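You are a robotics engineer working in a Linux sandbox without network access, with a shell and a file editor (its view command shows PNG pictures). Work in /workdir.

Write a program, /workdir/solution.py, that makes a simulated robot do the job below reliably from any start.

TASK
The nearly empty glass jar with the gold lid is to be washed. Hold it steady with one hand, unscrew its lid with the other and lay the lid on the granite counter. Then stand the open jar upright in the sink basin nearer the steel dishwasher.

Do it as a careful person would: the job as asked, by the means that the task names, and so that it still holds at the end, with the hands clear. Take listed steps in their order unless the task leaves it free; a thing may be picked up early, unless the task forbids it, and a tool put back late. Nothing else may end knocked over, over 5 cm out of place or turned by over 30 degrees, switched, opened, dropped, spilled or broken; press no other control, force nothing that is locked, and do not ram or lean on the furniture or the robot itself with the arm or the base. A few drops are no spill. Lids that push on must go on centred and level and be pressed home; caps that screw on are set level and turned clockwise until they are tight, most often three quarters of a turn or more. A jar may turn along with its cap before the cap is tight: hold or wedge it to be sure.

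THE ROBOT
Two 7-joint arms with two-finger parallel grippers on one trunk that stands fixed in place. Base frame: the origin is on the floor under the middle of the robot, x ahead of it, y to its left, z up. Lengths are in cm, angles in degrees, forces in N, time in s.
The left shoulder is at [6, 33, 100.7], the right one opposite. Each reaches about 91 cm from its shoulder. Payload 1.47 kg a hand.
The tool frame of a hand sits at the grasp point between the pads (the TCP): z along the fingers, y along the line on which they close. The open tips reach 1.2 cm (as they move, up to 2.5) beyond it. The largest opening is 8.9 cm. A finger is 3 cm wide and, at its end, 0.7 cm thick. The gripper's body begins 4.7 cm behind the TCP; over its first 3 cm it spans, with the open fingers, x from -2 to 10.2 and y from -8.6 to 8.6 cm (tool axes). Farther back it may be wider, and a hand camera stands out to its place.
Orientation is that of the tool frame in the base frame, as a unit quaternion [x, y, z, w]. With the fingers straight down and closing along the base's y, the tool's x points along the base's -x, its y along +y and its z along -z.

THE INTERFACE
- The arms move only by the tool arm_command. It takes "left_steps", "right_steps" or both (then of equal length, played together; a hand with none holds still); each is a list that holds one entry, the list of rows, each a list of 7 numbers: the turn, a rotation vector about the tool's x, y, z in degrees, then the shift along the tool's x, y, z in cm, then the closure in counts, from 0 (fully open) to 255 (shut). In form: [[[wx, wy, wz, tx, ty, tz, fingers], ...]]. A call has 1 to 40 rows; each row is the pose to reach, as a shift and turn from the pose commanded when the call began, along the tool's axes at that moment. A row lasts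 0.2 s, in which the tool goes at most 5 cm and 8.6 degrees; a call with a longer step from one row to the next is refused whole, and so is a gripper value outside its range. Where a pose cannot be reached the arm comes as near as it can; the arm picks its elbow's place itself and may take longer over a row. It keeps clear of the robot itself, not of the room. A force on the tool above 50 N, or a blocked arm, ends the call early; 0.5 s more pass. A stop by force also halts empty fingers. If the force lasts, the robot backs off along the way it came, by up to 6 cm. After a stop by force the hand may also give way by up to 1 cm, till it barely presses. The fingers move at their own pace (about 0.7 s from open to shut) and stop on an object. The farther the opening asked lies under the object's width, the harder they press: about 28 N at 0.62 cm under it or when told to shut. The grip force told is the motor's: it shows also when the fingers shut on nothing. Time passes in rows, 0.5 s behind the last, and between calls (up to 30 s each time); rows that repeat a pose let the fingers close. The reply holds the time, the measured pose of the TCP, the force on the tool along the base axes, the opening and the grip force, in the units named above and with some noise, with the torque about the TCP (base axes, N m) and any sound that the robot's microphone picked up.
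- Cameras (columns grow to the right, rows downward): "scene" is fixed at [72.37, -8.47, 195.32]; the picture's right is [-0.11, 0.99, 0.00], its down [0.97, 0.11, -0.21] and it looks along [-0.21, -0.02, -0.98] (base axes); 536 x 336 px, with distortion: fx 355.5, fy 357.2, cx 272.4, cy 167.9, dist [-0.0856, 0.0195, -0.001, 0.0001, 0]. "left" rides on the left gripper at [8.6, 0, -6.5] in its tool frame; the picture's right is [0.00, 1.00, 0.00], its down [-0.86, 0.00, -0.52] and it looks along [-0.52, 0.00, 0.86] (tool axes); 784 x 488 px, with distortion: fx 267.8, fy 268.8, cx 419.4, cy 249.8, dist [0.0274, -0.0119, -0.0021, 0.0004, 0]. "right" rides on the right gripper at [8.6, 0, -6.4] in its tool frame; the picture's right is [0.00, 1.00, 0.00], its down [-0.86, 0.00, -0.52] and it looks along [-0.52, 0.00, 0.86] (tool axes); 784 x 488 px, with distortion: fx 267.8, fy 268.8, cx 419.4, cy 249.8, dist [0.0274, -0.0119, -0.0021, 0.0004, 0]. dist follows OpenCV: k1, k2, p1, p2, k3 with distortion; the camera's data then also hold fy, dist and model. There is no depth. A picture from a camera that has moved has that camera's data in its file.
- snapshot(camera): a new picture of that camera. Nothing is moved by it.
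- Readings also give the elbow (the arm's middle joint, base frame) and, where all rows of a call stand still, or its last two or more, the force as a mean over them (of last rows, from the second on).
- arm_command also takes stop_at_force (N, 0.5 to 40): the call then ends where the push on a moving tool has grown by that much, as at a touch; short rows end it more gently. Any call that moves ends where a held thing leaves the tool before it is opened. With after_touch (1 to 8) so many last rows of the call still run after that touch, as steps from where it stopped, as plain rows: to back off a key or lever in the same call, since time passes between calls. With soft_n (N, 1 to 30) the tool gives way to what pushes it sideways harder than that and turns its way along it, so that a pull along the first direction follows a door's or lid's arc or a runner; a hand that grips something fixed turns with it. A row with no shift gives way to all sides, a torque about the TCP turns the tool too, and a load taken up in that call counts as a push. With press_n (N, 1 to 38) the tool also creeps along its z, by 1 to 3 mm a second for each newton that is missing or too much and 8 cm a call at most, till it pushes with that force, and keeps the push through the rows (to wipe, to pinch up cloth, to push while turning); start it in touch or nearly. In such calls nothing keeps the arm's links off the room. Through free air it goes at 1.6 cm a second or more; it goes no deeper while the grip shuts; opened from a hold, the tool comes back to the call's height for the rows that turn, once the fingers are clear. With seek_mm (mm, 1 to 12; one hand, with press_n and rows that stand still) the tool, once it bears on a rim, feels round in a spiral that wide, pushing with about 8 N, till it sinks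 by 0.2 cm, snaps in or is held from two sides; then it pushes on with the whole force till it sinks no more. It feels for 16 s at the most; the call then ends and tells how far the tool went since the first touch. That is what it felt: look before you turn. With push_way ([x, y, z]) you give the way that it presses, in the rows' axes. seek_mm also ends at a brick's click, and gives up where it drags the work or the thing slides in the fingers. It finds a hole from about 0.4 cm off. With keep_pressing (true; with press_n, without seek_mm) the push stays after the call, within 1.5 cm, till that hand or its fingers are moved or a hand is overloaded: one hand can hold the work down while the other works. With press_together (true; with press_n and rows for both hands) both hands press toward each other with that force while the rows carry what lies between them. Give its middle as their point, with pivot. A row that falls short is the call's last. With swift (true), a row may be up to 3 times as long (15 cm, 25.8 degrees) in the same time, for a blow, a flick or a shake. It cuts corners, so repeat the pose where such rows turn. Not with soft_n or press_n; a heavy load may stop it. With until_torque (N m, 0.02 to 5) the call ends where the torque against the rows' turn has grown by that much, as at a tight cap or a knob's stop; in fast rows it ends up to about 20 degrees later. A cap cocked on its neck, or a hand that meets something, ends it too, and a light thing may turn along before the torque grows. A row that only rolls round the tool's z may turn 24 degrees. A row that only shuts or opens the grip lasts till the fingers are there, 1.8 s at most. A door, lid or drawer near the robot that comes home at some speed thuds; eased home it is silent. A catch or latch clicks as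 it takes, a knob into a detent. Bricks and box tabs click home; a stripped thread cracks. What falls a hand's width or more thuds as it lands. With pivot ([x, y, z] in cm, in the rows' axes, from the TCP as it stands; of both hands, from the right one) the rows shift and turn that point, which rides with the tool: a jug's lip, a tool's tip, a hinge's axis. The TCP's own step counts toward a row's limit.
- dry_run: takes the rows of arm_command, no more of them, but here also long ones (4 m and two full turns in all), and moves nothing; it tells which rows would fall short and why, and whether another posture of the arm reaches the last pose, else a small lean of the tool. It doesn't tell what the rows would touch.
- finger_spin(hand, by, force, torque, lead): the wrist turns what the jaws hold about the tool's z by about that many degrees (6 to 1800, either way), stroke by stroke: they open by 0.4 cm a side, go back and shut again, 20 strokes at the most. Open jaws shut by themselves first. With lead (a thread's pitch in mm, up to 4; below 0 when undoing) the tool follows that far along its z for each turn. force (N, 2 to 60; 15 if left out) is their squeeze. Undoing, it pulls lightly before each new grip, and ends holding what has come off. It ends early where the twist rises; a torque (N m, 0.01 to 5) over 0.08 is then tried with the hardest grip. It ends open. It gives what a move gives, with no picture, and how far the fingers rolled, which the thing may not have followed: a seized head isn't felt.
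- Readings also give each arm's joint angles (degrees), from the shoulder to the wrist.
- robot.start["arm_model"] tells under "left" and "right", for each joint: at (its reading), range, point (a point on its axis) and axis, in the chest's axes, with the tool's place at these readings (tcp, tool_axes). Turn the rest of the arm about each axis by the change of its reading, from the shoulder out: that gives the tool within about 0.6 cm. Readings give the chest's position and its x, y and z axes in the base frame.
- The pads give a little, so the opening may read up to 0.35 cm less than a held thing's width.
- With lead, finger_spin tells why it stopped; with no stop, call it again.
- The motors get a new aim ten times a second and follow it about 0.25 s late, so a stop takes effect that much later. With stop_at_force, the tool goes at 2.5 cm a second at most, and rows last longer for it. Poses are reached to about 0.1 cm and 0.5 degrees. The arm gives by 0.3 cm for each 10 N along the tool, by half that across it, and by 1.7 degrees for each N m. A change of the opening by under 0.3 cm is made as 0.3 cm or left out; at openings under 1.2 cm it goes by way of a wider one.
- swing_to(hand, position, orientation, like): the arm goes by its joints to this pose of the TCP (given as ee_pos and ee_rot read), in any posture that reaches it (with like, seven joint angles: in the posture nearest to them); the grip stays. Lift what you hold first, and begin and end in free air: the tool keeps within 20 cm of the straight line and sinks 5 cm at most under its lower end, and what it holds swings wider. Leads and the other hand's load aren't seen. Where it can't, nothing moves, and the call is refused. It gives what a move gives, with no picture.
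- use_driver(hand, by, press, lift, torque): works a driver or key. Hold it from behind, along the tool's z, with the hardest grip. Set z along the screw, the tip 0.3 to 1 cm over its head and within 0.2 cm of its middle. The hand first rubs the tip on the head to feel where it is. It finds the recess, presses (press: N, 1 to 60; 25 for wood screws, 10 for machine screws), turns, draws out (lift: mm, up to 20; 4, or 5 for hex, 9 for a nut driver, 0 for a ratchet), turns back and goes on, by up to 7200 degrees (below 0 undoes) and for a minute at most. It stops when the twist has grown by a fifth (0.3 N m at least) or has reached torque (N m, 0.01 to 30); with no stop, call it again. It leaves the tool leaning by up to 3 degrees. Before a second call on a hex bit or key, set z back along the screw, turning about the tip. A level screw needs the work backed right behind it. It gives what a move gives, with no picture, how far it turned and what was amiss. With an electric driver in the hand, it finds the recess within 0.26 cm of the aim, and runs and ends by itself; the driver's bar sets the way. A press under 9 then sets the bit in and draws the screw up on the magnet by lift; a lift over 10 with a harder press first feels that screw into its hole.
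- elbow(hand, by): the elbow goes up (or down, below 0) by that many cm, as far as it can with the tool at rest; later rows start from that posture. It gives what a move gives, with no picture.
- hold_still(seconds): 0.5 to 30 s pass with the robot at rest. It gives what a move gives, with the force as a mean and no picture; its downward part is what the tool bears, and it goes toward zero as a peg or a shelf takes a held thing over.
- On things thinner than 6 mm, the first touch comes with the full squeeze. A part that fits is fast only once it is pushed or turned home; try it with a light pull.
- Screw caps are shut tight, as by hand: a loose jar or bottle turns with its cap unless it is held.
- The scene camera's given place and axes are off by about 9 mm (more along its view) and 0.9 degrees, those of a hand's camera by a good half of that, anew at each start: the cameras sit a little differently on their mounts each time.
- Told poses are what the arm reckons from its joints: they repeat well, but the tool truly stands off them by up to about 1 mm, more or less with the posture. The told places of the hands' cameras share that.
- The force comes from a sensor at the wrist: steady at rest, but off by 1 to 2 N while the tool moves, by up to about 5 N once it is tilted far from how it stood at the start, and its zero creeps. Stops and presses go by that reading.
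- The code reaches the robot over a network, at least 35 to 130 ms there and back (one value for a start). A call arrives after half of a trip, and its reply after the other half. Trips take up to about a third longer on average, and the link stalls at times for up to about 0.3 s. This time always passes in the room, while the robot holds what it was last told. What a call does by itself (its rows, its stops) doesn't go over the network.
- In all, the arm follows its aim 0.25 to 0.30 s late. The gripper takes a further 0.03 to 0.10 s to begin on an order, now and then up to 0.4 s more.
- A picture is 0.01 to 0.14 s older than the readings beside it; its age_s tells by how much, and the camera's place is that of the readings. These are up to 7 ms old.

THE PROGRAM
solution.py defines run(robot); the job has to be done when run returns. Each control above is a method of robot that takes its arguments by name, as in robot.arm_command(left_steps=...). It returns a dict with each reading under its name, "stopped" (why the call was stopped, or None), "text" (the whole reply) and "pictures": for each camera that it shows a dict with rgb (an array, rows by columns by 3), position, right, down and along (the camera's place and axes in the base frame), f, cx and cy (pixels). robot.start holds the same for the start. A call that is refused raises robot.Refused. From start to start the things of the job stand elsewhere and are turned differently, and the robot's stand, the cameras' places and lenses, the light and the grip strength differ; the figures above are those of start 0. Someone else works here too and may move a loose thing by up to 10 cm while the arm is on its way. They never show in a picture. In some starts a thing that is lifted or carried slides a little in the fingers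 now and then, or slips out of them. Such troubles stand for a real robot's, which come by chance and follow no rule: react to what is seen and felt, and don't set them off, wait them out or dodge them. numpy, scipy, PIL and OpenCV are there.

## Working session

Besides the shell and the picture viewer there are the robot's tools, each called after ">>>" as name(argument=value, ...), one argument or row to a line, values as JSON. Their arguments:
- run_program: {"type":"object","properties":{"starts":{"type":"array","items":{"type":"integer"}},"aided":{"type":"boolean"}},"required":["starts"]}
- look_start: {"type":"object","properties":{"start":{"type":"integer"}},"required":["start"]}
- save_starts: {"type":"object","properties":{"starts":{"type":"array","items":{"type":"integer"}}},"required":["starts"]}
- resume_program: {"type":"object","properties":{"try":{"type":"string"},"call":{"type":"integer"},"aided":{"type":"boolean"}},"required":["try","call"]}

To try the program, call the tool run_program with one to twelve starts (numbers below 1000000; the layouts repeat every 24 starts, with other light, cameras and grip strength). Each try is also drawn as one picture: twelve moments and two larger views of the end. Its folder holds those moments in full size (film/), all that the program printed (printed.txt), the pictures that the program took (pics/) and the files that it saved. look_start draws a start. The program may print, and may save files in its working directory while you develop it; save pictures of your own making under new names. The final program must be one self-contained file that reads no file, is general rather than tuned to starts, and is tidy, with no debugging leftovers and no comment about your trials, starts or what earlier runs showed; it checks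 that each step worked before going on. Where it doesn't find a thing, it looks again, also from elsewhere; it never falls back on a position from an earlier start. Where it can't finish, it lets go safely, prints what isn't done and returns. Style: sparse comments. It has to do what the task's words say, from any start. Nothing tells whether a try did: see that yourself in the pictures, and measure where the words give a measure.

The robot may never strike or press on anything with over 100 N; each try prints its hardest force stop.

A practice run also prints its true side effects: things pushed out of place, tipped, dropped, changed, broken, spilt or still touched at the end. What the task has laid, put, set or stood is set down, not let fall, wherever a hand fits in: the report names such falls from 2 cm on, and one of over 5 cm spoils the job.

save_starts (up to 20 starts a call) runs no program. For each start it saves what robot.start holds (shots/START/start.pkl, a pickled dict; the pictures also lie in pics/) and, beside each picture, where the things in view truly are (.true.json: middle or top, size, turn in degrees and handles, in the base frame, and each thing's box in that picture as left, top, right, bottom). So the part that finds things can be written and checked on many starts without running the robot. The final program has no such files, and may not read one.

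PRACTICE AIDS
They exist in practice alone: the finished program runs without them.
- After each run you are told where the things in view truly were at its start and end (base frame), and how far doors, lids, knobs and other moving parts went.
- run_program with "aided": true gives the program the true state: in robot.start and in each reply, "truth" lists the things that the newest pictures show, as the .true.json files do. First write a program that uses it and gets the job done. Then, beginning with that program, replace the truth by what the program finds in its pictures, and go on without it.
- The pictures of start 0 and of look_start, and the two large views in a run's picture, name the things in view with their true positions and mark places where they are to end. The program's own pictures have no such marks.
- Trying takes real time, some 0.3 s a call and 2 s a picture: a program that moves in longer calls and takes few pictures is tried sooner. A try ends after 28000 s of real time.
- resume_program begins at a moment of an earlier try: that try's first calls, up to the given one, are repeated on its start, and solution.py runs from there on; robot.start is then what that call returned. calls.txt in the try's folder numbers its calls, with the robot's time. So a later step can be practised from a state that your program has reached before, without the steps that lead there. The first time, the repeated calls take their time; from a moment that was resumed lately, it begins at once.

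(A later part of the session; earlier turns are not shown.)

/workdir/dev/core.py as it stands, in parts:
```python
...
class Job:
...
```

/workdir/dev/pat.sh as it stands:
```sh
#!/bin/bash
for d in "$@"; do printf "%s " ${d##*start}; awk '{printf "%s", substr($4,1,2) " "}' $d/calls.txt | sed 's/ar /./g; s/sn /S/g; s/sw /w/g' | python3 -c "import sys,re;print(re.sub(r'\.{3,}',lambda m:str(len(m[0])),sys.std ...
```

>>> run_program(
  starts=[1024,1025,1026,1027,1028,1029,1030,1031,1032,1033,1034,1035],
)

```text
start 1024: the program ran to its end; ended at 168 s after 97 calls; force stops 0; side effects: none; picture: runs/025_start1024/film.png
truly, at the start (base frame, cm): apple butter jar middle [71.7, -30.6, 97.1], turned 113.0 degrees; disposer sink top [81.7, 7.5, 74.5], turned 0.0 degrees; lid middle [71.7, -30.6, 102.4], turned 112.0 degrees
truly, at the end (base frame, cm): apple butter jar middle [76.0, -0.5, 80.1], turned 141.0 degrees; disposer sink top [81.7, 7.5, 74.5], turned 0.0 degrees; lid middle [63.3, -38.3, 92.2], turned 78.0 degrees; yellow rag middle [72.4, 27.4, 91.5], its own corners [[64.3, 24.6, 88.4], [79.8, 24.4, 88.1], [80.4, 30.3, 89.6], [64.8, 30.6, 89.4]], 47% lying open; hand soap pump middle [108.7, -3.9, 110.7], slid to -0.0 (shut 0.0, open 1.3); squeezed lemon half middle [104.7, -11.8, 94.3], turned -50.0 degrees; hand soap bottle middle [109.0, -4.5, 100.4], turned -62.0 degrees; paper towel roll middle [110.3, -24.2, 106.7], turned 0.0 degrees; dish foam bottle middle [118.2, 0.3, 102.7], turned -50.0 degrees
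truly, parts that move: hand soap pump slides from 0 (shut) to 13 (open) mm: -0 at the start, -0 to -0 on the way, -0 at the end; disposer plate turns from 0 (shut) to 360 (open) degrees: 0 at the start, 0 to 0 on the way, 0 at the end; dish foam pump slides from 0 (shut) to 11 (open) mm: -0 at the start, -0 to -0 on the way, -0 at the end
Done: the lid lies on the counter and the open jar stands in the basin.

start 1025: the program ran to its end; ended at 215 s after 118 calls; force stops 0; side effects: none; picture: runs/025_start1025/film.png
truly, at the start (base frame, cm): apple butter jar middle [85.4, -24.4, 97.1], turned -41.0 degrees; disposer sink top [81.7, 7.5, 74.5], turned 0.0 degrees
truly, at the end (base frame, cm): apple butter jar middle [75.5, -0.4, 80.1], turned -9.0 degrees; disposer sink top [81.7, 7.5, 74.5], turned 0.0 degrees; lid middle [64.2, -38.1, 92.2], turned -76.0 degrees; yellow rag middle [72.4, 27.4, 91.5], its own corners [[64.3, 24.6, 88.4], [79.8, 24.4, 88.1], [80.4, 30.3, 89.6], [64.8, 30.6, 89.4]], 47% lying open; hand soap pump middle [108.7, -3.9, 110.7], slid to -0.0 (shut 0.0, open 1.3); squeezed lemon half middle [104.7, -11.8, 94.3], turned -50.0 degrees; hand soap bottle middle [109.0, -4.5, 100.4], turned -62.0 degrees; paper towel roll middle [110.3, -24.2, 106.7], turned 0.0 degrees
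truly, parts that move: hand soap pump slides from 0 (shut) to 13 (open) mm: -0 at the start, -0 to -0 on the way, -0 at the end; spray bottle trigger turns from 0 (shut) to 20 (open) degrees: -0 at the start, -0 to -0 on the way, -0 at the end; dish foam pump slides from 0 (shut) to 11 (open) mm: -0 at the start, -0 to -0 on the way, -0 at the end; disposer plate turns from 0 (shut) to 360 (open) degrees: 0 at the start, 0 to 0 on the way, 0 at the end
Done: the lid lies on the counter and the open jar stands in the basin.

start 1026: the program ran to its end; ended at 167 s after 94 calls; force stops 0; side effects: none; picture: runs/025_start1026/film.png
truly, at the start (base frame, cm): apple butter jar middle [68.8, -27.0, 97.1], turned 50.0 degrees; disposer sink top [81.7, 12.5, 74.5], turned 0.0 degrees; lid middle [68.8, -27.0, 102.4], turned 50.0 degrees
truly, at the end (base frame, cm): apple butter jar middle [75.9, 4.4, 80.1], turned 82.0 degrees; disposer sink top [81.7, 12.5, 74.5], turned 0.0 degrees; lid middle [64.2, -33.3, 92.2], turned 20.0 degrees; yellow rag middle [72.4, 32.4, 91.5], its own corners [[64.3, 29.6, 88.4], [79.8, 29.4, 88.1], [80.4, 35.3, 89.6], [64.8, 35.6, 89.4]], 47% lying open; loofah scrubber middle [84.0, 32.6, 93.8]; squeezed lemon half middle [104.7, -6.8, 94.3], turned -50.0 degrees; paper towel roll middle [110.3, -19.2, 106.7], turned 0.0 degrees
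truly, parts that move: disposer plate turns from 0 (shut) to 360 (open) degrees: 0 at the start, 0 to 0 on the way, 0 at the end
Done: the lid lies on the counter and the open jar stands in the basin.

start 1027: the program ran to its end; ended at 183 s after 99 calls; force stops 0; side effects: none; picture: runs/025_start1027/film.png
truly, at the start (base frame, cm): apple butter jar middle [87.8, -25.2, 97.1], turned 20.0 degrees; disposer sink top [81.7, 17.5, 74.5], turned 0.0 degrees
truly, at the end (base frame, cm): apple butter jar middle [75.8, 9.6, 80.1], turned 57.0 degrees; disposer sink top [81.7, 17.5, 74.5], turned 0.0 degrees; lid middle [63.2, -28.7, 92.2], turned -6.0 degrees; yellow rag middle [72.4, 37.4, 91.5], its own corners [[64.3, 34.6, 88.4], [79.8, 34.4, 88.1], [80.4, 40.3, 89.6], [64.8, 40.6, 89.4]], 47% lying open; hand soap pump middle [108.7, 6.1, 110.7], slid to -0.0 (shut 0.0, open 1.3); squeezed lemon half middle [104.7, -1.8, 94.3], turned -50.0 degrees; hand soap bottle middle [109.0, 5.5, 100.4], turned -62.0 degrees; paper towel roll middle [110.3, -14.2, 106.7], turned 0.0 degrees
truly, parts that move: hand soap pump slides from 0 (shut) to 13 (open) mm: -0 at the start, -0 to -0 on the way, -0 at the end; spray bottle trigger turns from 0 (shut) to 20 (open) degrees: -0 at the start, -0 to -0 on the way, -0 at the end; disposer plate turns from 0 (shut) to 360 (open) degrees: 0 at the start, 0 to 0 on the way, 0 at the end
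Done: the lid lies on the counter and the open jar stands in the basin.

start 1028: the program ran to its end; ended at 174 s after 97 calls; force stops 0; side effects: none; picture: runs/025_start1028/film.png
truly, at the start (base frame, cm): apple butter jar middle [84.3, -25.9, 97.1], turned -38.0 degrees; disposer sink top [81.7, 17.5, 74.5], turned 0.0 degrees
truly, at the end (base frame, cm): apple butter jar middle [75.7, 9.6, 80.1], turned -2.0 degrees; disposer sink top [81.7, 17.5, 74.5], turned 0.0 degrees; lid middle [63.9, -29.0, 92.2], turned -64.0 degrees; yellow rag middle [72.4, 37.4, 91.5], its own corners [[64.3, 34.6, 88.4], [79.8, 34.4, 88.1], [80.4, 40.3, 89.6], [64.8, 40.6, 89.4]], 47% lying open; hand soap pump middle [108.7, 6.1, 110.7], slid to -0.0 (shut 0.0, open 1.3); squeezed lemon half middle [104.7, -1.8, 94.3], turned -50.0 degrees; hand soap bottle middle [109.0, 5.5, 100.4], turned -62.0 degrees; paper towel roll middle [110.3, -14.2, 106.7], turned 0.0 degrees
truly, parts that move: hand soap pump slides from 0 (shut) to 13 (open) mm: -0 at the start, -0 to -0 on the way, -0 at the end; spray bottle trigger turns from 0 (shut) to 20 (open) degrees: -0 at the start, -0 to -0 on the way, -0 at the end; disposer plate turns from 0 (shut) to 360 (open) degrees: 0 at the start, 0 to 0 on the way, 0 at the end
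Done: the lid lies on the counter and the open jar stands in the basin.

start 1029: the program ran to its end; ended at 178 s after 99 calls; force stops 0; side effects: none; picture: runs/025_start1029/film.png
truly, at the start (base frame, cm): apple butter jar middle [90.4, -25.7, 97.1], turned 95.0 degrees; disposer sink top [81.7, 12.5, 74.5], turned 0.0 degrees
truly, at the end (base frame, cm): apple butter jar middle [76.0, 4.4, 80.1], turned 125.0 degrees; disposer sink top [81.7, 12.5, 74.5], turned 0.0 degrees; lid middle [63.7, -34.3, 92.2], turned 62.0 degrees; yellow rag middle [72.4, 32.4, 91.5], its own corners [[64.3, 29.6, 88.4], [79.8, 29.4, 88.1], [80.4, 35.3, 89.6], [64.8, 35.6, 89.4]], 47% lying open; hand soap pump middle [108.7, 1.1, 110.7], slid to -0.0 (shut 0.0, open 1.3); squeezed lemon half middle [104.7, -6.8, 94.3], turned -50.0 degrees; hand soap bottle middle [109.0, 0.5, 100.4], turned -62.0 degrees; paper towel roll middle [110.3, -19.2, 106.7], turned 0.0 degrees
truly, parts that move: hand soap pump slides from 0 (shut) to 13 (open) mm: -0 at the start, -0 to -0 on the way, -0 at the end; spray bottle trigger turns from 0 (shut) to 20 (open) degrees: -0 at the start, -0 to -0 on the way, -0 at the end; disposer plate turns from 0 (shut) to 360 (open) degrees: 0 at the start, 0 to 0 on the way, 0 at the end
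Done: the lid lies on the counter and the open jar stands in the basin.

start 1030: the program ran to its end; ended at 189 s after 105 calls; force stops 0; side effects: none; picture: runs/025_start1030/film.png
truly, at the start (base frame, cm): apple butter jar middle [80.1, -28.5, 97.1], turned -49.0 degrees; disposer sink top [81.7, 7.5, 74.5], turned 0.0 degrees
truly, at the end (base frame, cm): apple butter jar middle [75.7, -0.7, 80.1], turned -17.0 degrees; disposer sink top [81.7, 7.5, 74.5], turned 0.0 degrees; lid middle [63.1, -38.2, 92.2], turned -85.0 degrees; yellow rag middle [72.4, 27.4, 91.5], its own corners [[64.3, 24.6, 88.4], [79.8, 24.4, 88.1], [80.4, 30.3, 89.6], [64.8, 30.6, 89.4]], 47% lying open; loofah scrubber middle [84.0, 27.6, 93.8]; squeezed lemon half middle [104.7, -11.8, 94.3], turned -50.0 degrees; hand soap bottle middle [109.0, -4.5, 100.4], turned -62.0 degrees; faucet spout middle [102.4, 26.5, 100.8], turned to 33.0 degrees (shut -45.0, open 45.0); paper towel roll middle [110.3, -24.2, 106.7], turned 0.0 degrees
truly, parts that move: hand soap pump slides from 0 (shut) to 13 (open) mm: -0 at the start, -0 to -0 on the way, -0 at the end; disposer plate turns from 0 (shut) to 360 (open) degrees: 0 at the start, 0 to 0 on the way, 0 at the end; faucet spout turns from -45 (shut) to 45 (open) degrees: 33 at the start, 33 to 33 on the way, 33 at the end
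Done: the lid lies on the counter and the open jar stands in the basin.

start 1031: the program ran to its end; ended at 1811 s after 1131 calls; force stops 0; side effects: none; picture: runs/025_start1031/film.png
truly, at the start (base frame, cm): apple butter jar middle [73.6, -25.2, 97.1], turned 0.0 degrees; disposer sink top [81.7, 17.5, 74.5], turned 0.0 degrees; dishwasher cycle button middle [51.4, -65.5, 82.9], slid to -0.0 (shut 0.0, open 0.2); dishwasher start button middle [51.4, -71.0, 82.9], slid to -0.0 (shut 0.0, open 0.2)
truly, at the end (base frame, cm): apple butter jar middle [59.2, -14.1, 97.1], turned 10.0 degrees; disposer sink top [81.7, 17.5, 74.5], turned 0.0 degrees; lid middle [61.6, -28.8, 92.2], turned 10.0 degrees; yellow rag middle [72.4, 37.4, 91.5], its own corners [[64.3, 34.6, 88.4], [79.8, 34.4, 88.1], [80.4, 40.3, 89.6], [64.8, 40.6, 89.4]], 47% lying open
truly, parts that move: dishwasher cycle button slides from 0 (shut) to 2 (open) mm: -0 at the start, -0 to -0 on the way, -0 at the end; dishwasher start button slides from 0 (shut) to 2 (open) mm: -0 at the start, -0 to -0 on the way, -0 at the end
Letting go: the right hand could not get to [ 59. -15. 104.].
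Letting go: the jar could not be got hold of.
Letting go: the jar could not be got hold of.
Not done: unscrewing the lid and laying it on the counter.
Not done: standing the open jar in the basin nearer the dishwasher.

start 1032: the program ran to its end; ended at 164 s after 93 calls; force stops 0; side effects: none; picture: runs/025_start1032/film.png
truly, at the start (base frame, cm): apple butter jar middle [61.0, -26.4, 97.1], turned 103.0 degrees; disposer sink top [81.7, 7.5, 74.5], turned 0.0 degrees; dishwasher cycle button middle [51.4, -75.5, 82.9], slid to -0.0 (shut 0.0, open 0.2); lid middle [61.0, -26.4, 102.4], turned 103.0 degrees; dishwasher start button middle [51.4, -81.0, 82.9], slid to -0.0 (shut 0.0, open 0.2)
truly, at the end (base frame, cm): apple butter jar middle [75.9, -0.6, 80.1], turned 126.0 degrees; disposer sink top [81.7, 7.5, 74.5], turned 0.0 degrees; lid middle [64.3, -37.8, 92.2], turned 64.0 degrees; yellow rag middle [72.4, 27.4, 91.5], its own corners [[64.3, 24.6, 88.4], [79.8, 24.4, 88.1], [80.4, 30.3, 89.6], [64.8, 30.6, 89.4]], 47% lying open; loofah scrubber middle [84.0, 27.6, 93.8]; faucet spout middle [102.4, 26.5, 100.8], turned to 33.0 degrees (shut -45.0, open 45.0)
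truly, parts that move: dishwasher cycle button slides from 0 (shut) to 2 (open) mm: -0 at the start, -0 to -0 on the way, -0 at the end; dishwasher start button slides from 0 (shut) to 2 (open) mm: -0 at the start, -0 to -0 on the way, -0 at the end; disposer plate turns from 0 (shut) to 360 (open) degrees: 0 at the start, 0 to 0 on the way, 0 at the end; faucet spout turns from -45 (shut) to 45 (open) degrees: 33 at the start, 33 to 33 on the way, 33 at the end
Done: the lid lies on the counter and the open jar stands in the basin.

start 1033: the program ran to its end; ended at 178 s after 108 calls; force stops 0; side effects: none; picture: runs/025_start1033/film.png
truly, at the start (base frame, cm): apple butter jar middle [68.9, -22.5, 97.1], turned -96.0 degrees; disposer sink top [81.7, 12.5, 74.5], turned 0.0 degrees; lid middle [68.9, -22.5, 102.4], turned -97.0 degrees
truly, at the end (base frame, cm): apple butter jar middle [75.9, 4.5, 80.1], turned -68.0 degrees; disposer sink top [81.7, 12.5, 74.5], turned 0.0 degrees; lid middle [63.5, -33.7, 92.2], turned -134.0 degrees; yellow rag middle [72.4, 32.4, 91.5], its own corners [[64.3, 29.6, 88.4], [79.8, 29.4, 88.1], [80.4, 35.3, 89.6], [64.8, 35.6, 89.4]], 47% lying open; loofah scrubber middle [84.0, 32.6, 93.8]; faucet spout middle [102.4, 31.5, 100.8], turned to 33.0 degrees (shut -45.0, open 45.0); faucet lever middle [103.3, 32.5, 106.3], turned to -0.0 degrees (shut 0.0, open 28.0)
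truly, parts that move: disposer plate turns from 0 (shut) to 360 (open) degrees: 0 at the start, 0 to 0 on the way, 0 at the end; faucet spout turns from -45 (shut) to 45 (open) degrees: 33 at the start, 33 to 33 on the way, 33 at the end; faucet lever turns from 0 (shut) to 28 (open) degrees: -0 at the start, -0 to -0 on the way, -0 at the end
Done: the lid lies on the counter and the open jar stands in the basin.

start 1034: the program ran to its end; ended at 174 s after 96 calls; force stops 0; side effects: none; picture: runs/025_start1034/film.png
truly, at the start (base frame, cm): apple butter jar middle [72.5, -35.4, 97.1], turned -46.0 degrees; disposer sink top [81.7, 12.5, 74.5], turned 0.0 degrees
truly, at the end (base frame, cm): apple butter jar middle [75.9, 4.5, 80.1], turned -7.0 degrees; disposer sink top [81.7, 12.5, 74.5], turned 0.0 degrees; lid middle [64.8, -33.7, 92.2], turned -71.0 degrees; yellow rag middle [72.4, 32.4, 91.5], its own corners [[64.3, 29.6, 88.4], [79.8, 29.4, 88.1], [80.4, 35.3, 89.6], [64.8, 35.6, 89.4]], 47% lying open; loofah scrubber middle [84.0, 32.6, 93.8]; faucet spout middle [102.4, 31.5, 100.8], turned to 33.0 degrees (shut -45.0, open 45.0)
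truly, parts that move: disposer plate turns from 0 (shut) to 360 (open) degrees: 0 at the start, 0 to 0 on the way, 0 at the end; faucet spout turns from -45 (shut) to 45 (open) degrees: 33 at the start, 33 to 33 on the way, 33 at the end
Done: the lid lies on the counter and the open jar stands in the basin.

start 1035: the program ran to its end; ended at 177 s after 98 calls; force stops 0; side effects: none; picture: runs/025_start1035/film.png
truly, at the start (base frame, cm): apple butter jar middle [69.9, -35.9, 97.1], turned 38.0 degrees; disposer sink top [81.7, 12.5, 74.5], turned 0.0 degrees
truly, at the end (base frame, cm): apple butter jar middle [75.7, 4.5, 80.1], turned 77.0 degrees; disposer sink top [81.7, 12.5, 74.5], turned 0.0 degrees; lid middle [63.4, -34.3, 92.2], turned 20.0 degrees; yellow rag middle [72.4, 32.4, 91.5], its own corners [[64.3, 29.6, 88.4], [79.8, 29.4, 88.1], [80.4, 35.3, 89.6], [64.8, 35.6, 89.4]], 47% lying open; hand soap pump middle [108.7, 1.1, 110.7], slid to -0.0 (shut 0.0, open 1.3); squeezed lemon half middle [104.7, -6.8, 94.3], turned -50.0 degrees; hand soap bottle middle [109.0, 0.5, 100.4], turned -62.0 degrees; faucet spout middle [102.4, 31.5, 100.8], turned to 33.0 degrees (shut -45.0, open 45.0); paper towel roll middle [110.3, -19.2, 106.7], turned 0.0 degrees; dish foam bottle middle [118.2, 5.3, 102.7], turned -50.0 degrees
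truly, parts that move: hand soap pump slides from 0 (shut) to 13 (open) mm: -0 at the start, -0 to -0 on the way, -0 at the end; disposer plate turns from 0 (shut) to 360 (open) degrees: 0 at the start, 0 to 0 on the way, 0 at the end; faucet spout turns from -45 (shut) to 45 (open) degrees: 33 at the start, 33 to 33 on the way, 33 at the end
Done: the lid lies on the counter and the open jar stands in the basin.
```

```bash
cd /workdir && cmp solution.py dev/core.py && echo same; bash dev/pat.sh runs/025_* | cut -c1-260; ls runs/025_start1031/pics | grep png | head -30 | tr '\n' ' '; echo; sed -n '30,80p' runs/025_start1031/calls.txt | tr '\n' ';'; ls runs/025_start1031/film
```

```text
same
1024 wSwS.wSwSw.S.S13w.wS.S.S..S30w.S4S19S.
1025 wSwSwSwSw.S.S15w.wS.S.S..S30w.S4S12S7S18S.
1026 wSwSwSwSw.S.S12w.wS.S.S..S30w.S4S18S.
1027 wSwSwSwSw.S.S16w.wS.S.S..S30w.S4S19S.
1028 wSwSwSwSw.S.S15w.wS.S.S..S30w.S4S18S.
1029 wSwSwSwSw.S.S16w.wS.S.S..S30w.S4S19S.
1030 wSwSwSwSw.S.S14w.wS.S.S..S30w.S4S7S19S.
1031 wSwSwSwSw.S.S13w.wS.S.S..S27w5wwSw.wSwSwSwSwSwSw8w.wSw.wSwSwSwSwSwSw8w.wSw.wSwSwSwSwSwSw8w.wSw.wSwSwSwSwSwSw8w.wSw.wSwSwSwSwSwSw8w.wSw.wSwSwSwSwSwSw8w.wSw.wSwSwSwSwSwSw8w.wSw.wSwSwSwSwSwSw8w.wSw.wSwSwSwSwSwSw8w.wSw.wSwSwSwSwSwSw8w.wSw.wSwSwSwSwSwSw8w.wSw.
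1032 wSwS.wSwSw.S.S10w.wS.S.S..S30w.S4S18S.
1033 wSwSwSwSw.S.S8w.S.S12w.wS.S.S..S30w.S4S19S.
1034 wSwSwSwSw.S.S14w.wS.S.S..S30w.S4S18S.
1035 wSwS.wSwSw.S.S14w.wS.S.S..S30w.S4S19S.
000_left.png 000_right.png 000_scene.png 002_right.png 005_right.png 008_left.png 010_left.png 014_right.png 016_right.png 039_right.png 041_right.png 043_right.png 047_right.png 094_right.png 098_right.png 1004_right.png 1008_right.png 1010_right.png 1012_right.png 1014_right.png 1016_right.png 1018_right.png 101_right.png 1032_right.png 1036_right.png 1038_right.png 103_right.png 1040_right.png 1042_right.png 1044_right.png 
30 49.5 s snapshot;31 51.1 s arm_command;32 51.2 s snapshot;33 52.9 s arm_command;34 53.0 s snapshot;35 55.1 s arm_command;36 56.7 s arm_command;37 56.8 s snapshot;38 60.4 s arm_command;39 61.7 s arm_command;40 63.9 s arm_command;41 65.7 s arm_command;42 68.6 s arm_command;43 70.5 s arm_command;44 73.3 s arm_command;45 74.9 s arm_command;46 77.7 s arm_command;47 78.8 s arm_command;48 81.6 s arm_command;49 83.4 s arm_command;50 86.2 s arm_command;51 88.3 s arm_command;52 91.2 s arm_command;53 93.0 s arm_command;54 95.8 s arm_command;55 97.8 s arm_command;56 99.3 s arm_command;57 100.4 s arm_command;58 103.2 s arm_command;59 108.9 s arm_command;60 112.2 s arm_command;61 113.4 s arm_command;62 115.5 s arm_command;63 116.5 s arm_command;64 118.1 s arm_command;65 120.2 s swing_to;66 121.5 s arm_command;67 122.6 s arm_command;68 123.8 s arm_command;69 125.3 s arm_command;70 127.5 s arm_command;71 129.7 s swing_to;72 131.2 s swing_to;73 131.3 s snapshot;74 133.0 s swing_to;75 134.3 s arm_command;76 136.1 s swing_to;77 136.2 s snapshot;78 139.0 s swing_to;79 139.1 s snapshot;80 142.2 s swing_to;00_0s.png
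01_43s.png
02_93s.png
03_176s.png
04_279s.png
05_430s.png
06_628s.png
07_775s.png
08_959s.png
09_1245s.png
10_1536s.png
11_1811s.png
```

View /workdir/runs/025_start1031/film.png

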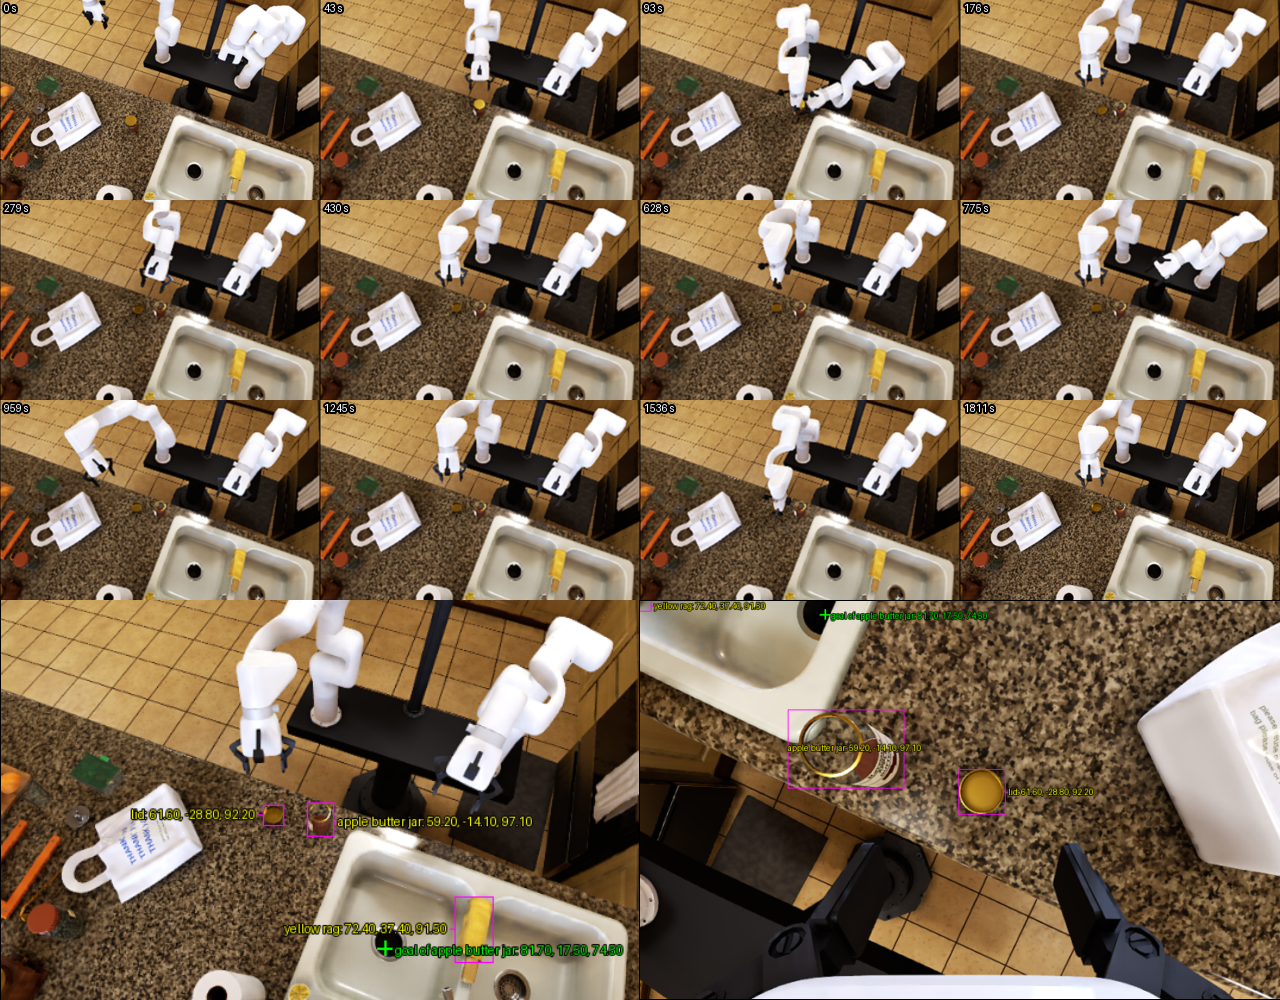

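```bash
cd /workdir && cat dev/wrap.py; cat dev/tr.sh; echo ----; cat dev/fault1.py; echo ----; cat dev/fault2.py; sed -n '36,76p' runs/023_start1002/calls.txt | tr '\n' ';'
```

```text
_run = run
def run(robot):
    import json, inspect
    out = open('trace.txt', 'w'); LOG = [dict(tag='start', truth=robot.start.get('truth', []))]; n = [0]
    class Proxy:
        start, Refused = robot.start, robot.Refused
        def __getattr__(self, name):
            def call(**k):
                try: r = getattr(robot, name)(**k); n[0] += 1
                except robot.Refused as e: print('REFUSED', name, e, file=out, flush=True); raise
                fr = [f for f in inspect.stack(0)[1:] if f.function not in ('run', 'play', 'move', 'go', 'fingers', '<module>')][:3]
                tag = '<'.join(f.function for f in fr if f.filename == fr[0].filename)
                T = ' '.join('%s%s%s' % (t['name'][-3], [round(x, 1) for x in t['centre']], t.get('tilt') or '') for t in r.get('truth', []) if t['name'] in ('lid', 'apple butter jar'))
                if name == 'snapshot':
                    LOG.append(dict(tag=tag, cam=k['camera'], truth=r.get('truth', []), pos=list(r['pictures'][k['camera']]['position'])))
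                    print(n[0], tag, k['camera'][0], T, file=out, flush=True)
                else:
                    h = k.get('hand') or ('left' if 'left_steps' in k else 'right')
                    snd = [l[:400] for l in r['text'].split('\n') if any(w in l for w in ('sound', 'hear', 'short', 'thud'))]
                    print(n[0], tag, h[0], r['time'], [round(x, 1) for x in r[h + '_ee_pos']], 'F', r[h + '_force'], r[h + '_opening'], T, (r['stopped'] or '').split('): ')[-1][:45].replace('the force on the tool changed by as much as w', 'TOUCH'), *snd, 'q', [round(x) for x in r[h + '_joint angles']], file=out, flush=True)
                return r
            return call
    try: _run(Proxy())
    finally: json.dump(LOG, open('log.json', 'w'))
#!/bin/bash
sed "s/, /,/g" $1 | cut -c1-${2:-190}
----

# wrong beliefs stand in for a moved jar; the lid is put down badly once; the first survey is thrown away
_survey, _map, _stays, _lay, _sink = Job.survey, Job.map_kitchen, Job.jar_stays, Job.lay_lid, Job.carry_to_sink
S = dict(map=0, stays=0, lay=0, sink=0)
def map_kitchen(job):
    S['map'] += 1
    ok = _map(job)
    if S['map'] == 1:
        S['rng'] = np.random.default_rng(int(job.counter * 1e4)); S['skip'] = S['rng'].integers(0, 3); print('skip', S['skip'])
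    if S['map'] <= S['skip']:
        job.work = None
        if S['map'] == 1: job.front_views = job.front_views[:0] if S['rng'].random() < .5 else job.front_views
        return False
    return ok
def off(job, r):
    a = S['rng'].uniform(0, 6.28); d = np.array([np.cos(a), np.sin(a), 0]) * r
    print('offset', d.round(1)); return d
def survey(job):
    _survey(job)
    job.jar = job.jar + off(job, 10)
def lay_lid(job, view):
    S['lay'] += 1
    if S['lay'] > 1: return _lay(job, view)
    arm = job.right
    spot = job.jar + [S['rng'].uniform(2, 10), -S['rng'].uniform(12, 20), 0]
    arm.carry(at_height(spot, arm.aim[0][2])); arm.carry(spot + UP * S['rng'].uniform(4, 12)); print('drop', arm.position)
    arm.release()
    return False
def sink(job):
    S['sink'] += 1
    if S['sink'] > 1: return _sink(job)
    job.left.release(); job.left.rise(job.counter + 16); job.park()
    work = job.work; job.work = work + [S['rng'].uniform(14, 25), 0, 0]
    job.fetch(); job.work = work; job.jar = work; print('moved far')
Job.survey, Job.map_kitchen, Job.lay_lid, Job.carry_to_sink = survey, map_kitchen, lay_lid, sink
----

# the first survey round or two are thrown away; two moves fail at random moments
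_map, _settle = Job.map_kitchen, Arm.settle
S = dict(map=0, n=0, at=[])
def map_kitchen(job):
    S['map'] += 1
    ok = _map(job)
    if S['map'] == 1:
        rng = np.random.default_rng(int(job.counter * 1e4)); S['skip'] = rng.integers(0, 3)
        S['plan'] = [int(rng.integers(3, 75)), int(rng.integers(12, 50))]; print('skip', S['skip'], S['plan'])
    if S['map'] <= S['skip']:
        job.work = None
        return False
    if ok: S['at'] = list(S['n'] + np.cumsum(S['plan']))
    return ok
def settle(arm, goal, reply):
    r = _settle(arm, goal, reply); S['n'] += 1
    if S['n'] in S['at']:
        import inspect
        raise Trouble('injected in ' + '<'.join(f.function for f in inspect.stack(0)[1:6]))
    return r
Job.map_kitchen, Arm.settle = map_kitchen, settle
36 51.1 s arm_command;37 51.2 s snapshot;38 54.9 s arm_command;39 56.1 s arm_command;40 58.2 s arm_command;41 60.0 s arm_command;42 62.8 s arm_command;43 64.0 s arm_command;44 66.9 s arm_command;45 68.5 s arm_command;46 71.3 s arm_command;47 72.4 s arm_command;48 75.2 s arm_command;49 77.0 s arm_command;50 79.8 s arm_command;51 80.9 s arm_command;52 83.7 s arm_command;53 85.5 s arm_command;54 88.4 s arm_command;55 91.6 s arm_command;56 93.9 s arm_command;57 96.2 s arm_command;58 98.4 s arm_command;59 100.6 s arm_command;60 102.9 s arm_command;61 105.1 s arm_command;62 107.4 s arm_command;63 110.1 s arm_command;64 111.3 s arm_command;65 112.5 s arm_command;66 114.2 s arm_command;67 115.8 s arm_command;68 117.6 s swing_to;69 118.8 s arm_command;70 118.9 s snapshot;71 120.1 s arm_command;72 121.5 s arm_command;73 123.8 s arm_command;74 125.0 s arm_command;75 125.1 s snapshot;76 126.3 s arm_command;
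```

```bash
cd /workdir && python3 -c "
from PIL import Image
d='runs/025_start1031/pics/'
ims=[Image.open(d+n+'.png').convert('RGB') for n in ['047_right','094_right','098_right','101_right']]
W,H=ims[0].size
m=Image.new('RGB',(2*W,2*H))
for i,im in enumerate(ims): m.paste(im,((i%2)*W,(i//2)*H))
m.save('/tmp/m1031.png')
"
```

```text
(no output)
```

View /tmp/m1031.png

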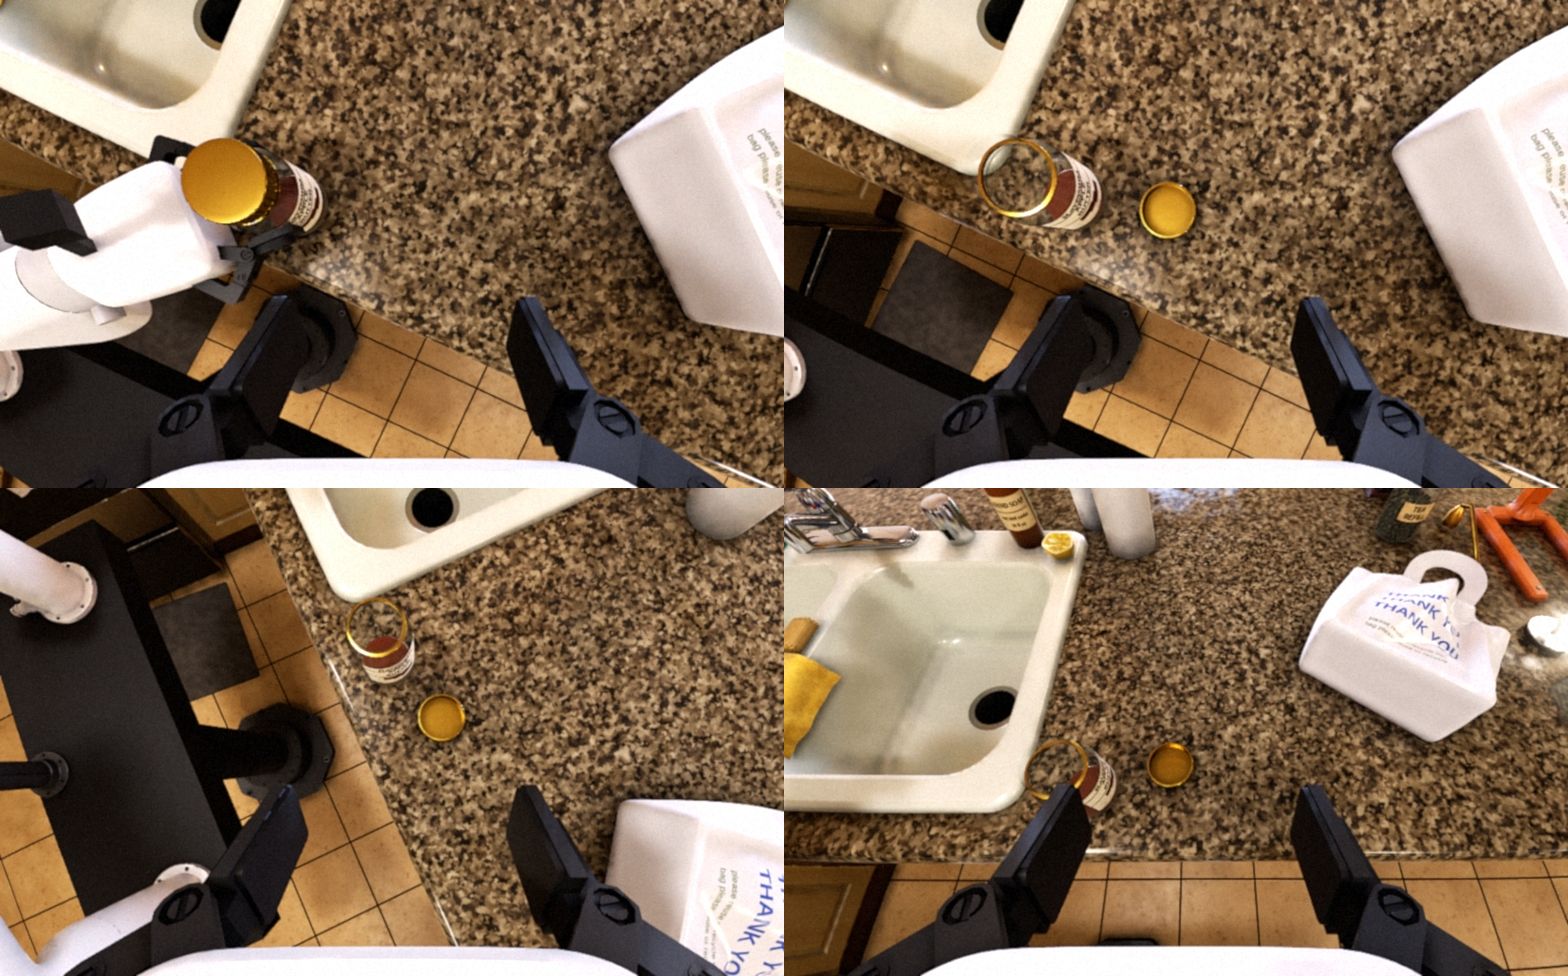

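```bash
cd /workdir && cat > dev/stop.py <<'EOF'

_let_go = Job.let_go
def let_go(job):
    _let_go(job); raise SystemExit
Job.let_go = let_go
EOF
cat dev/core.py dev/stop.py dev/wrap.py > solution.py
```

```text
(no output)
```

>>> run_program(
  starts=[1031],
  aided=true,
)

```text
start 1031: the program ran to its end; ended at 175 s after 95 calls; force stops 0; side effects: none; picture: runs/026_start1031/film.png
truly, at the start (base frame, cm): apple butter jar middle [73.6, -25.2, 97.1], turned 0.0 degrees; disposer sink top [81.7, 17.5, 74.5], turned 0.0 degrees; dishwasher cycle button middle [51.4, -65.5, 82.9], slid to -0.0 (shut 0.0, open 0.2); dishwasher start button middle [51.4, -71.0, 82.9], slid to -0.0 (shut 0.0, open 0.2)
truly, at the end (base frame, cm): apple butter jar middle [75.6, 9.6, 80.1], turned 32.0 degrees; disposer sink top [81.7, 17.5, 74.5], turned 0.0 degrees; lid middle [64.2, -29.1, 92.2], turned -29.0 degrees; yellow rag middle [72.4, 37.4, 91.5], its own corners [[64.3, 34.6, 88.4], [79.8, 34.4, 88.1], [80.4, 40.3, 89.6], [64.8, 40.6, 89.4]], 47% lying open; loofah scrubber middle [84.0, 37.6, 93.8]; squeezed lemon half middle [104.7, -1.8, 94.3], turned -50.0 degrees; hand soap bottle middle [109.0, 5.5, 100.4], turned -62.0 degrees; faucet spout middle [102.4, 36.5, 100.8], turned to 33.0 degrees (shut -45.0, open 45.0); paper towel roll middle [110.3, -14.2, 106.7], turned 0.0 degrees
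truly, parts that move: dishwasher cycle button slides from 0 (shut) to 2 (open) mm: -0 at the start, -0 to -0 on the way, -0 at the end; dishwasher start button slides from 0 (shut) to 2 (open) mm: -0 at the start, -0 to -0 on the way, -0 at the end; disposer plate turns from 0 (shut) to 360 (open) degrees: 0 at the start, 0 to 0 on the way, 0 at the end; faucet spout turns from -45 (shut) to 45 (open) degrees: 33 at the start, 33 to 33 on the way, 33 at the end
Done: the lid lies on the counter and the open jar stands in the basin.
```

```bash
cd /workdir && cat > dev/peek.py <<'EOF'
def run(robot):
    s = robot.start
    print(s['text'][:900])
    print({k: s[k] for k in s if k.startswith(('right_', 'left_')) and 'joint' not in k and 'elbow' not in k}, s.get('stopped'))
    for c in ('right', 'left'):
        r = robot.snapshot(camera=c)
    print([(t['name'], t['centre'], t.get('tilt')) for t in r.get('truth', []) if t['name'] in ('lid', 'apple butter jar')])
EOF
cp dev/peek.py solution.py; sed -n '50,60p' runs/026_start1031/trace.txt | cut -c1-220
```

```text
50 unscrew<take_lid_off r 86.4 [58.7, -15.0, 103.6] F [4.0, 3.2, 0.2] 6.04 j[58.3, -15.0, 97.2] l[58.3, -15.0, 102.7]  q [-2, 17, 25, 86, -7, 78, 26]
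51 release<unscrew<take_lid_off r 88.0 [58.7, -15.0, 103.6] F [-0.2, 0.2, 0.1] 7.51 j[58.6, -14.7, 97.2] l[58.6, -14.7, 102.7]  q [-2, 17, 25, 86, -7, 78, 26]
52 unscrew<take_lid_off r 90.9 [58.7, -15.1, 103.6] F [0.0, 0.5, 0.5] 7.51 j[58.6, -14.7, 97.2] l[58.6, -14.7, 102.7]  q [6, 16, 15, 86, -4, 78, 104]
53 grasp<unscrew<take_lid_off r 92.7 [58.7, -15.1, 103.6] F [-0.1, 0.4, 0.6] 5.95 j[58.6, -14.7, 97.2] l[58.6, -14.7, 102.7]  q [6, 16, 15, 86, -4, 78, 104]
54 unscrew<take_lid_off r 95.5 [58.8, -14.9, 103.7] F [3.2, 2.8, 0.2] 5.95 j[58.4, -15.0, 97.2] l[58.3, -15.0, 102.8]  q [0, 17, 23, 86, -7, 78, 25]
55 unscrew<take_lid_off r 98.8 [58.6, -15.1, 106.6] F [-0.2, 0.4, 0.2] 5.95 j[58.6, -14.7, 97.2] l[58.2, -15.2, 105.8]  q [0, 17, 23, 80, -7, 84, 26]
56 carry<lay_lid<take_lid_off r 101.1 [60.2, -18.6, 106.7] F [-0.2, 0.4, 0.4] 5.95 j[58.6, -14.7, 97.2] l[59.7, -18.7, 105.8]  q [-2, 18, 21, 79, -6, 84, 22]
57 carry<lay_lid<take_lid_off r 103.3 [61.6, -22.1, 106.6] F [0.0, 0.6, 0.2] 5.95 j[58.6, -14.7, 97.2] l[61.2, -22.2, 105.7]  q [-4, 19, 20, 77, -6, 85, 18]
58 carry<lay_lid<take_lid_off r 105.6 [63.2, -25.6, 106.7] F [-0.3, 0.4, 0.1] 5.95 j[58.6, -14.7, 97.2] l[62.7, -25.7, 105.8]  q [-6, 22, 18, 74, -7, 86, 14]
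59 carry<lay_lid<take_lid_off r 107.8 [64.7, -29.0, 106.7] F [-0.2, 0.4, 0.7] 5.95 j[58.6, -14.7, 97.2] l[64.2, -29.1, 105.8]  q [-8, 24, 17, 70, -7, 87, 10]
60 carry<lay_lid<take_lid_off r 110.0 [64.7, -29.1, 102.9] F [0.0, 0.5, 0.3] 5.95 j[58.6, -14.7, 97.2] l[64.2, -29.2, 102.0]  q [-11, 24, 20, 77, -8, 80, 11]
```

>>> resume_program(
  try="025_start1031",
  call=55,
  aided=true,
)

```text
start 1031: the program ran to its end; ended at 98 s after 2 calls; force stops 0; side effects: apple butter jar is still touched; apple butter jar/cap is still touched; picture: runs/027_start1031/film.png
truly, at the start (base frame, cm): apple butter jar middle [73.6, -25.2, 97.1], turned 0.0 degrees; disposer sink top [81.7, 17.5, 74.5], turned 0.0 degrees; dishwasher cycle button middle [51.4, -65.5, 82.9], slid to -0.0 (shut 0.0, open 0.2); dishwasher start button middle [51.4, -71.0, 82.9], slid to -0.0 (shut 0.0, open 0.2)
truly, at the end (base frame, cm): apple butter jar middle [58.9, -14.7, 97.1], turned 9.0 degrees; disposer sink top [81.7, 17.5, 74.5], turned 0.0 degrees; lid middle [58.5, -15.2, 104.0], turned -29.0 degrees
truly, parts that move: dishwasher cycle button slides from 0 (shut) to 2 (open) mm: -0 at the start, -0 to -0 on the way, -0 at the end; dishwasher start button slides from 0 (shut) to 2 (open) mm: -0 at the start, -0 to -0 on the way, -0 at the end
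time: 97.8
left_ee_pos: [58.57, -14.41, 97.68]
left_ee_rot: [0.677, -0.259, 0.643, 0.246]
left_force: [4.0, 2.4, 0.2]
left_moment: [-0.05, 0.11, -0.37]
left_opening: 7.09
left_gripper_force: 27.3
left_joint angles: [41.5, 42.6, 0.9, 111.2, 0.4, -60.8, -0.8]
left_elbow: [23.69, 17.2, 118.7]
right_ee_pos: [58.89, -15.12, 104.93]
right_ee_rot: [1.0, -0.021, 0.001, 0.0]
right_force: [-1.1, -0.5, 2.7]
right_moment: [-0.01, -0.02, 0.03]
right_opening: 6.01
right_gripper_force: 27.6
right_joint angles: [-1.3, 17.3, 24.6, 83.1, -7.2, 81.0, 25.8]
right_elbow: [19.3, -31.11, 127.19]
right joints allow a turn about the tool's z of: [150.0, -230.0]
chest position: [0.03, 0.0, 100.71]
chest axes: [[1.0, 0.0, 0.0], [0.0, 1.0, -0.0001], [0.0, 0.0001, 1.0]]
stopped in row 7 (right hand): the force on the tool changed by as much as was asked; the commanded pose now lies on the row's line, as far along as
{'left_ee_pos': [58.57, -14.41, 97.68], 'left_ee_rot': [0.677, -0.259, 0.643, 0.246], 'left_force': [4.0, 2.4, 0.2], 'left_moment': [-0.05, 0.11, -0.37], 'left_opening': 7.09, 'left_gripper_force': 27.3, 'right_ee_pos': [58.89, -15.12, 104.93], 'right_ee_rot': [1.0, -0.021, 0.001, 0.0], 'right_force': [-1.1, -0.5, 2.7], 'right_moment': [-0.01, -0.02, 0.03], 'right_opening': 6.01, 'right_gripper_force': 27.6} stopped in row 7 (right hand): the force on the tool changed by as much as was asked; the commanded pose now lies on the row's line, as far along as the tool got
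[('apple butter jar', [58.9, -14.7, 97.1], 0), ('lid', [58.5, -15.2, 104.0], 0)]
```

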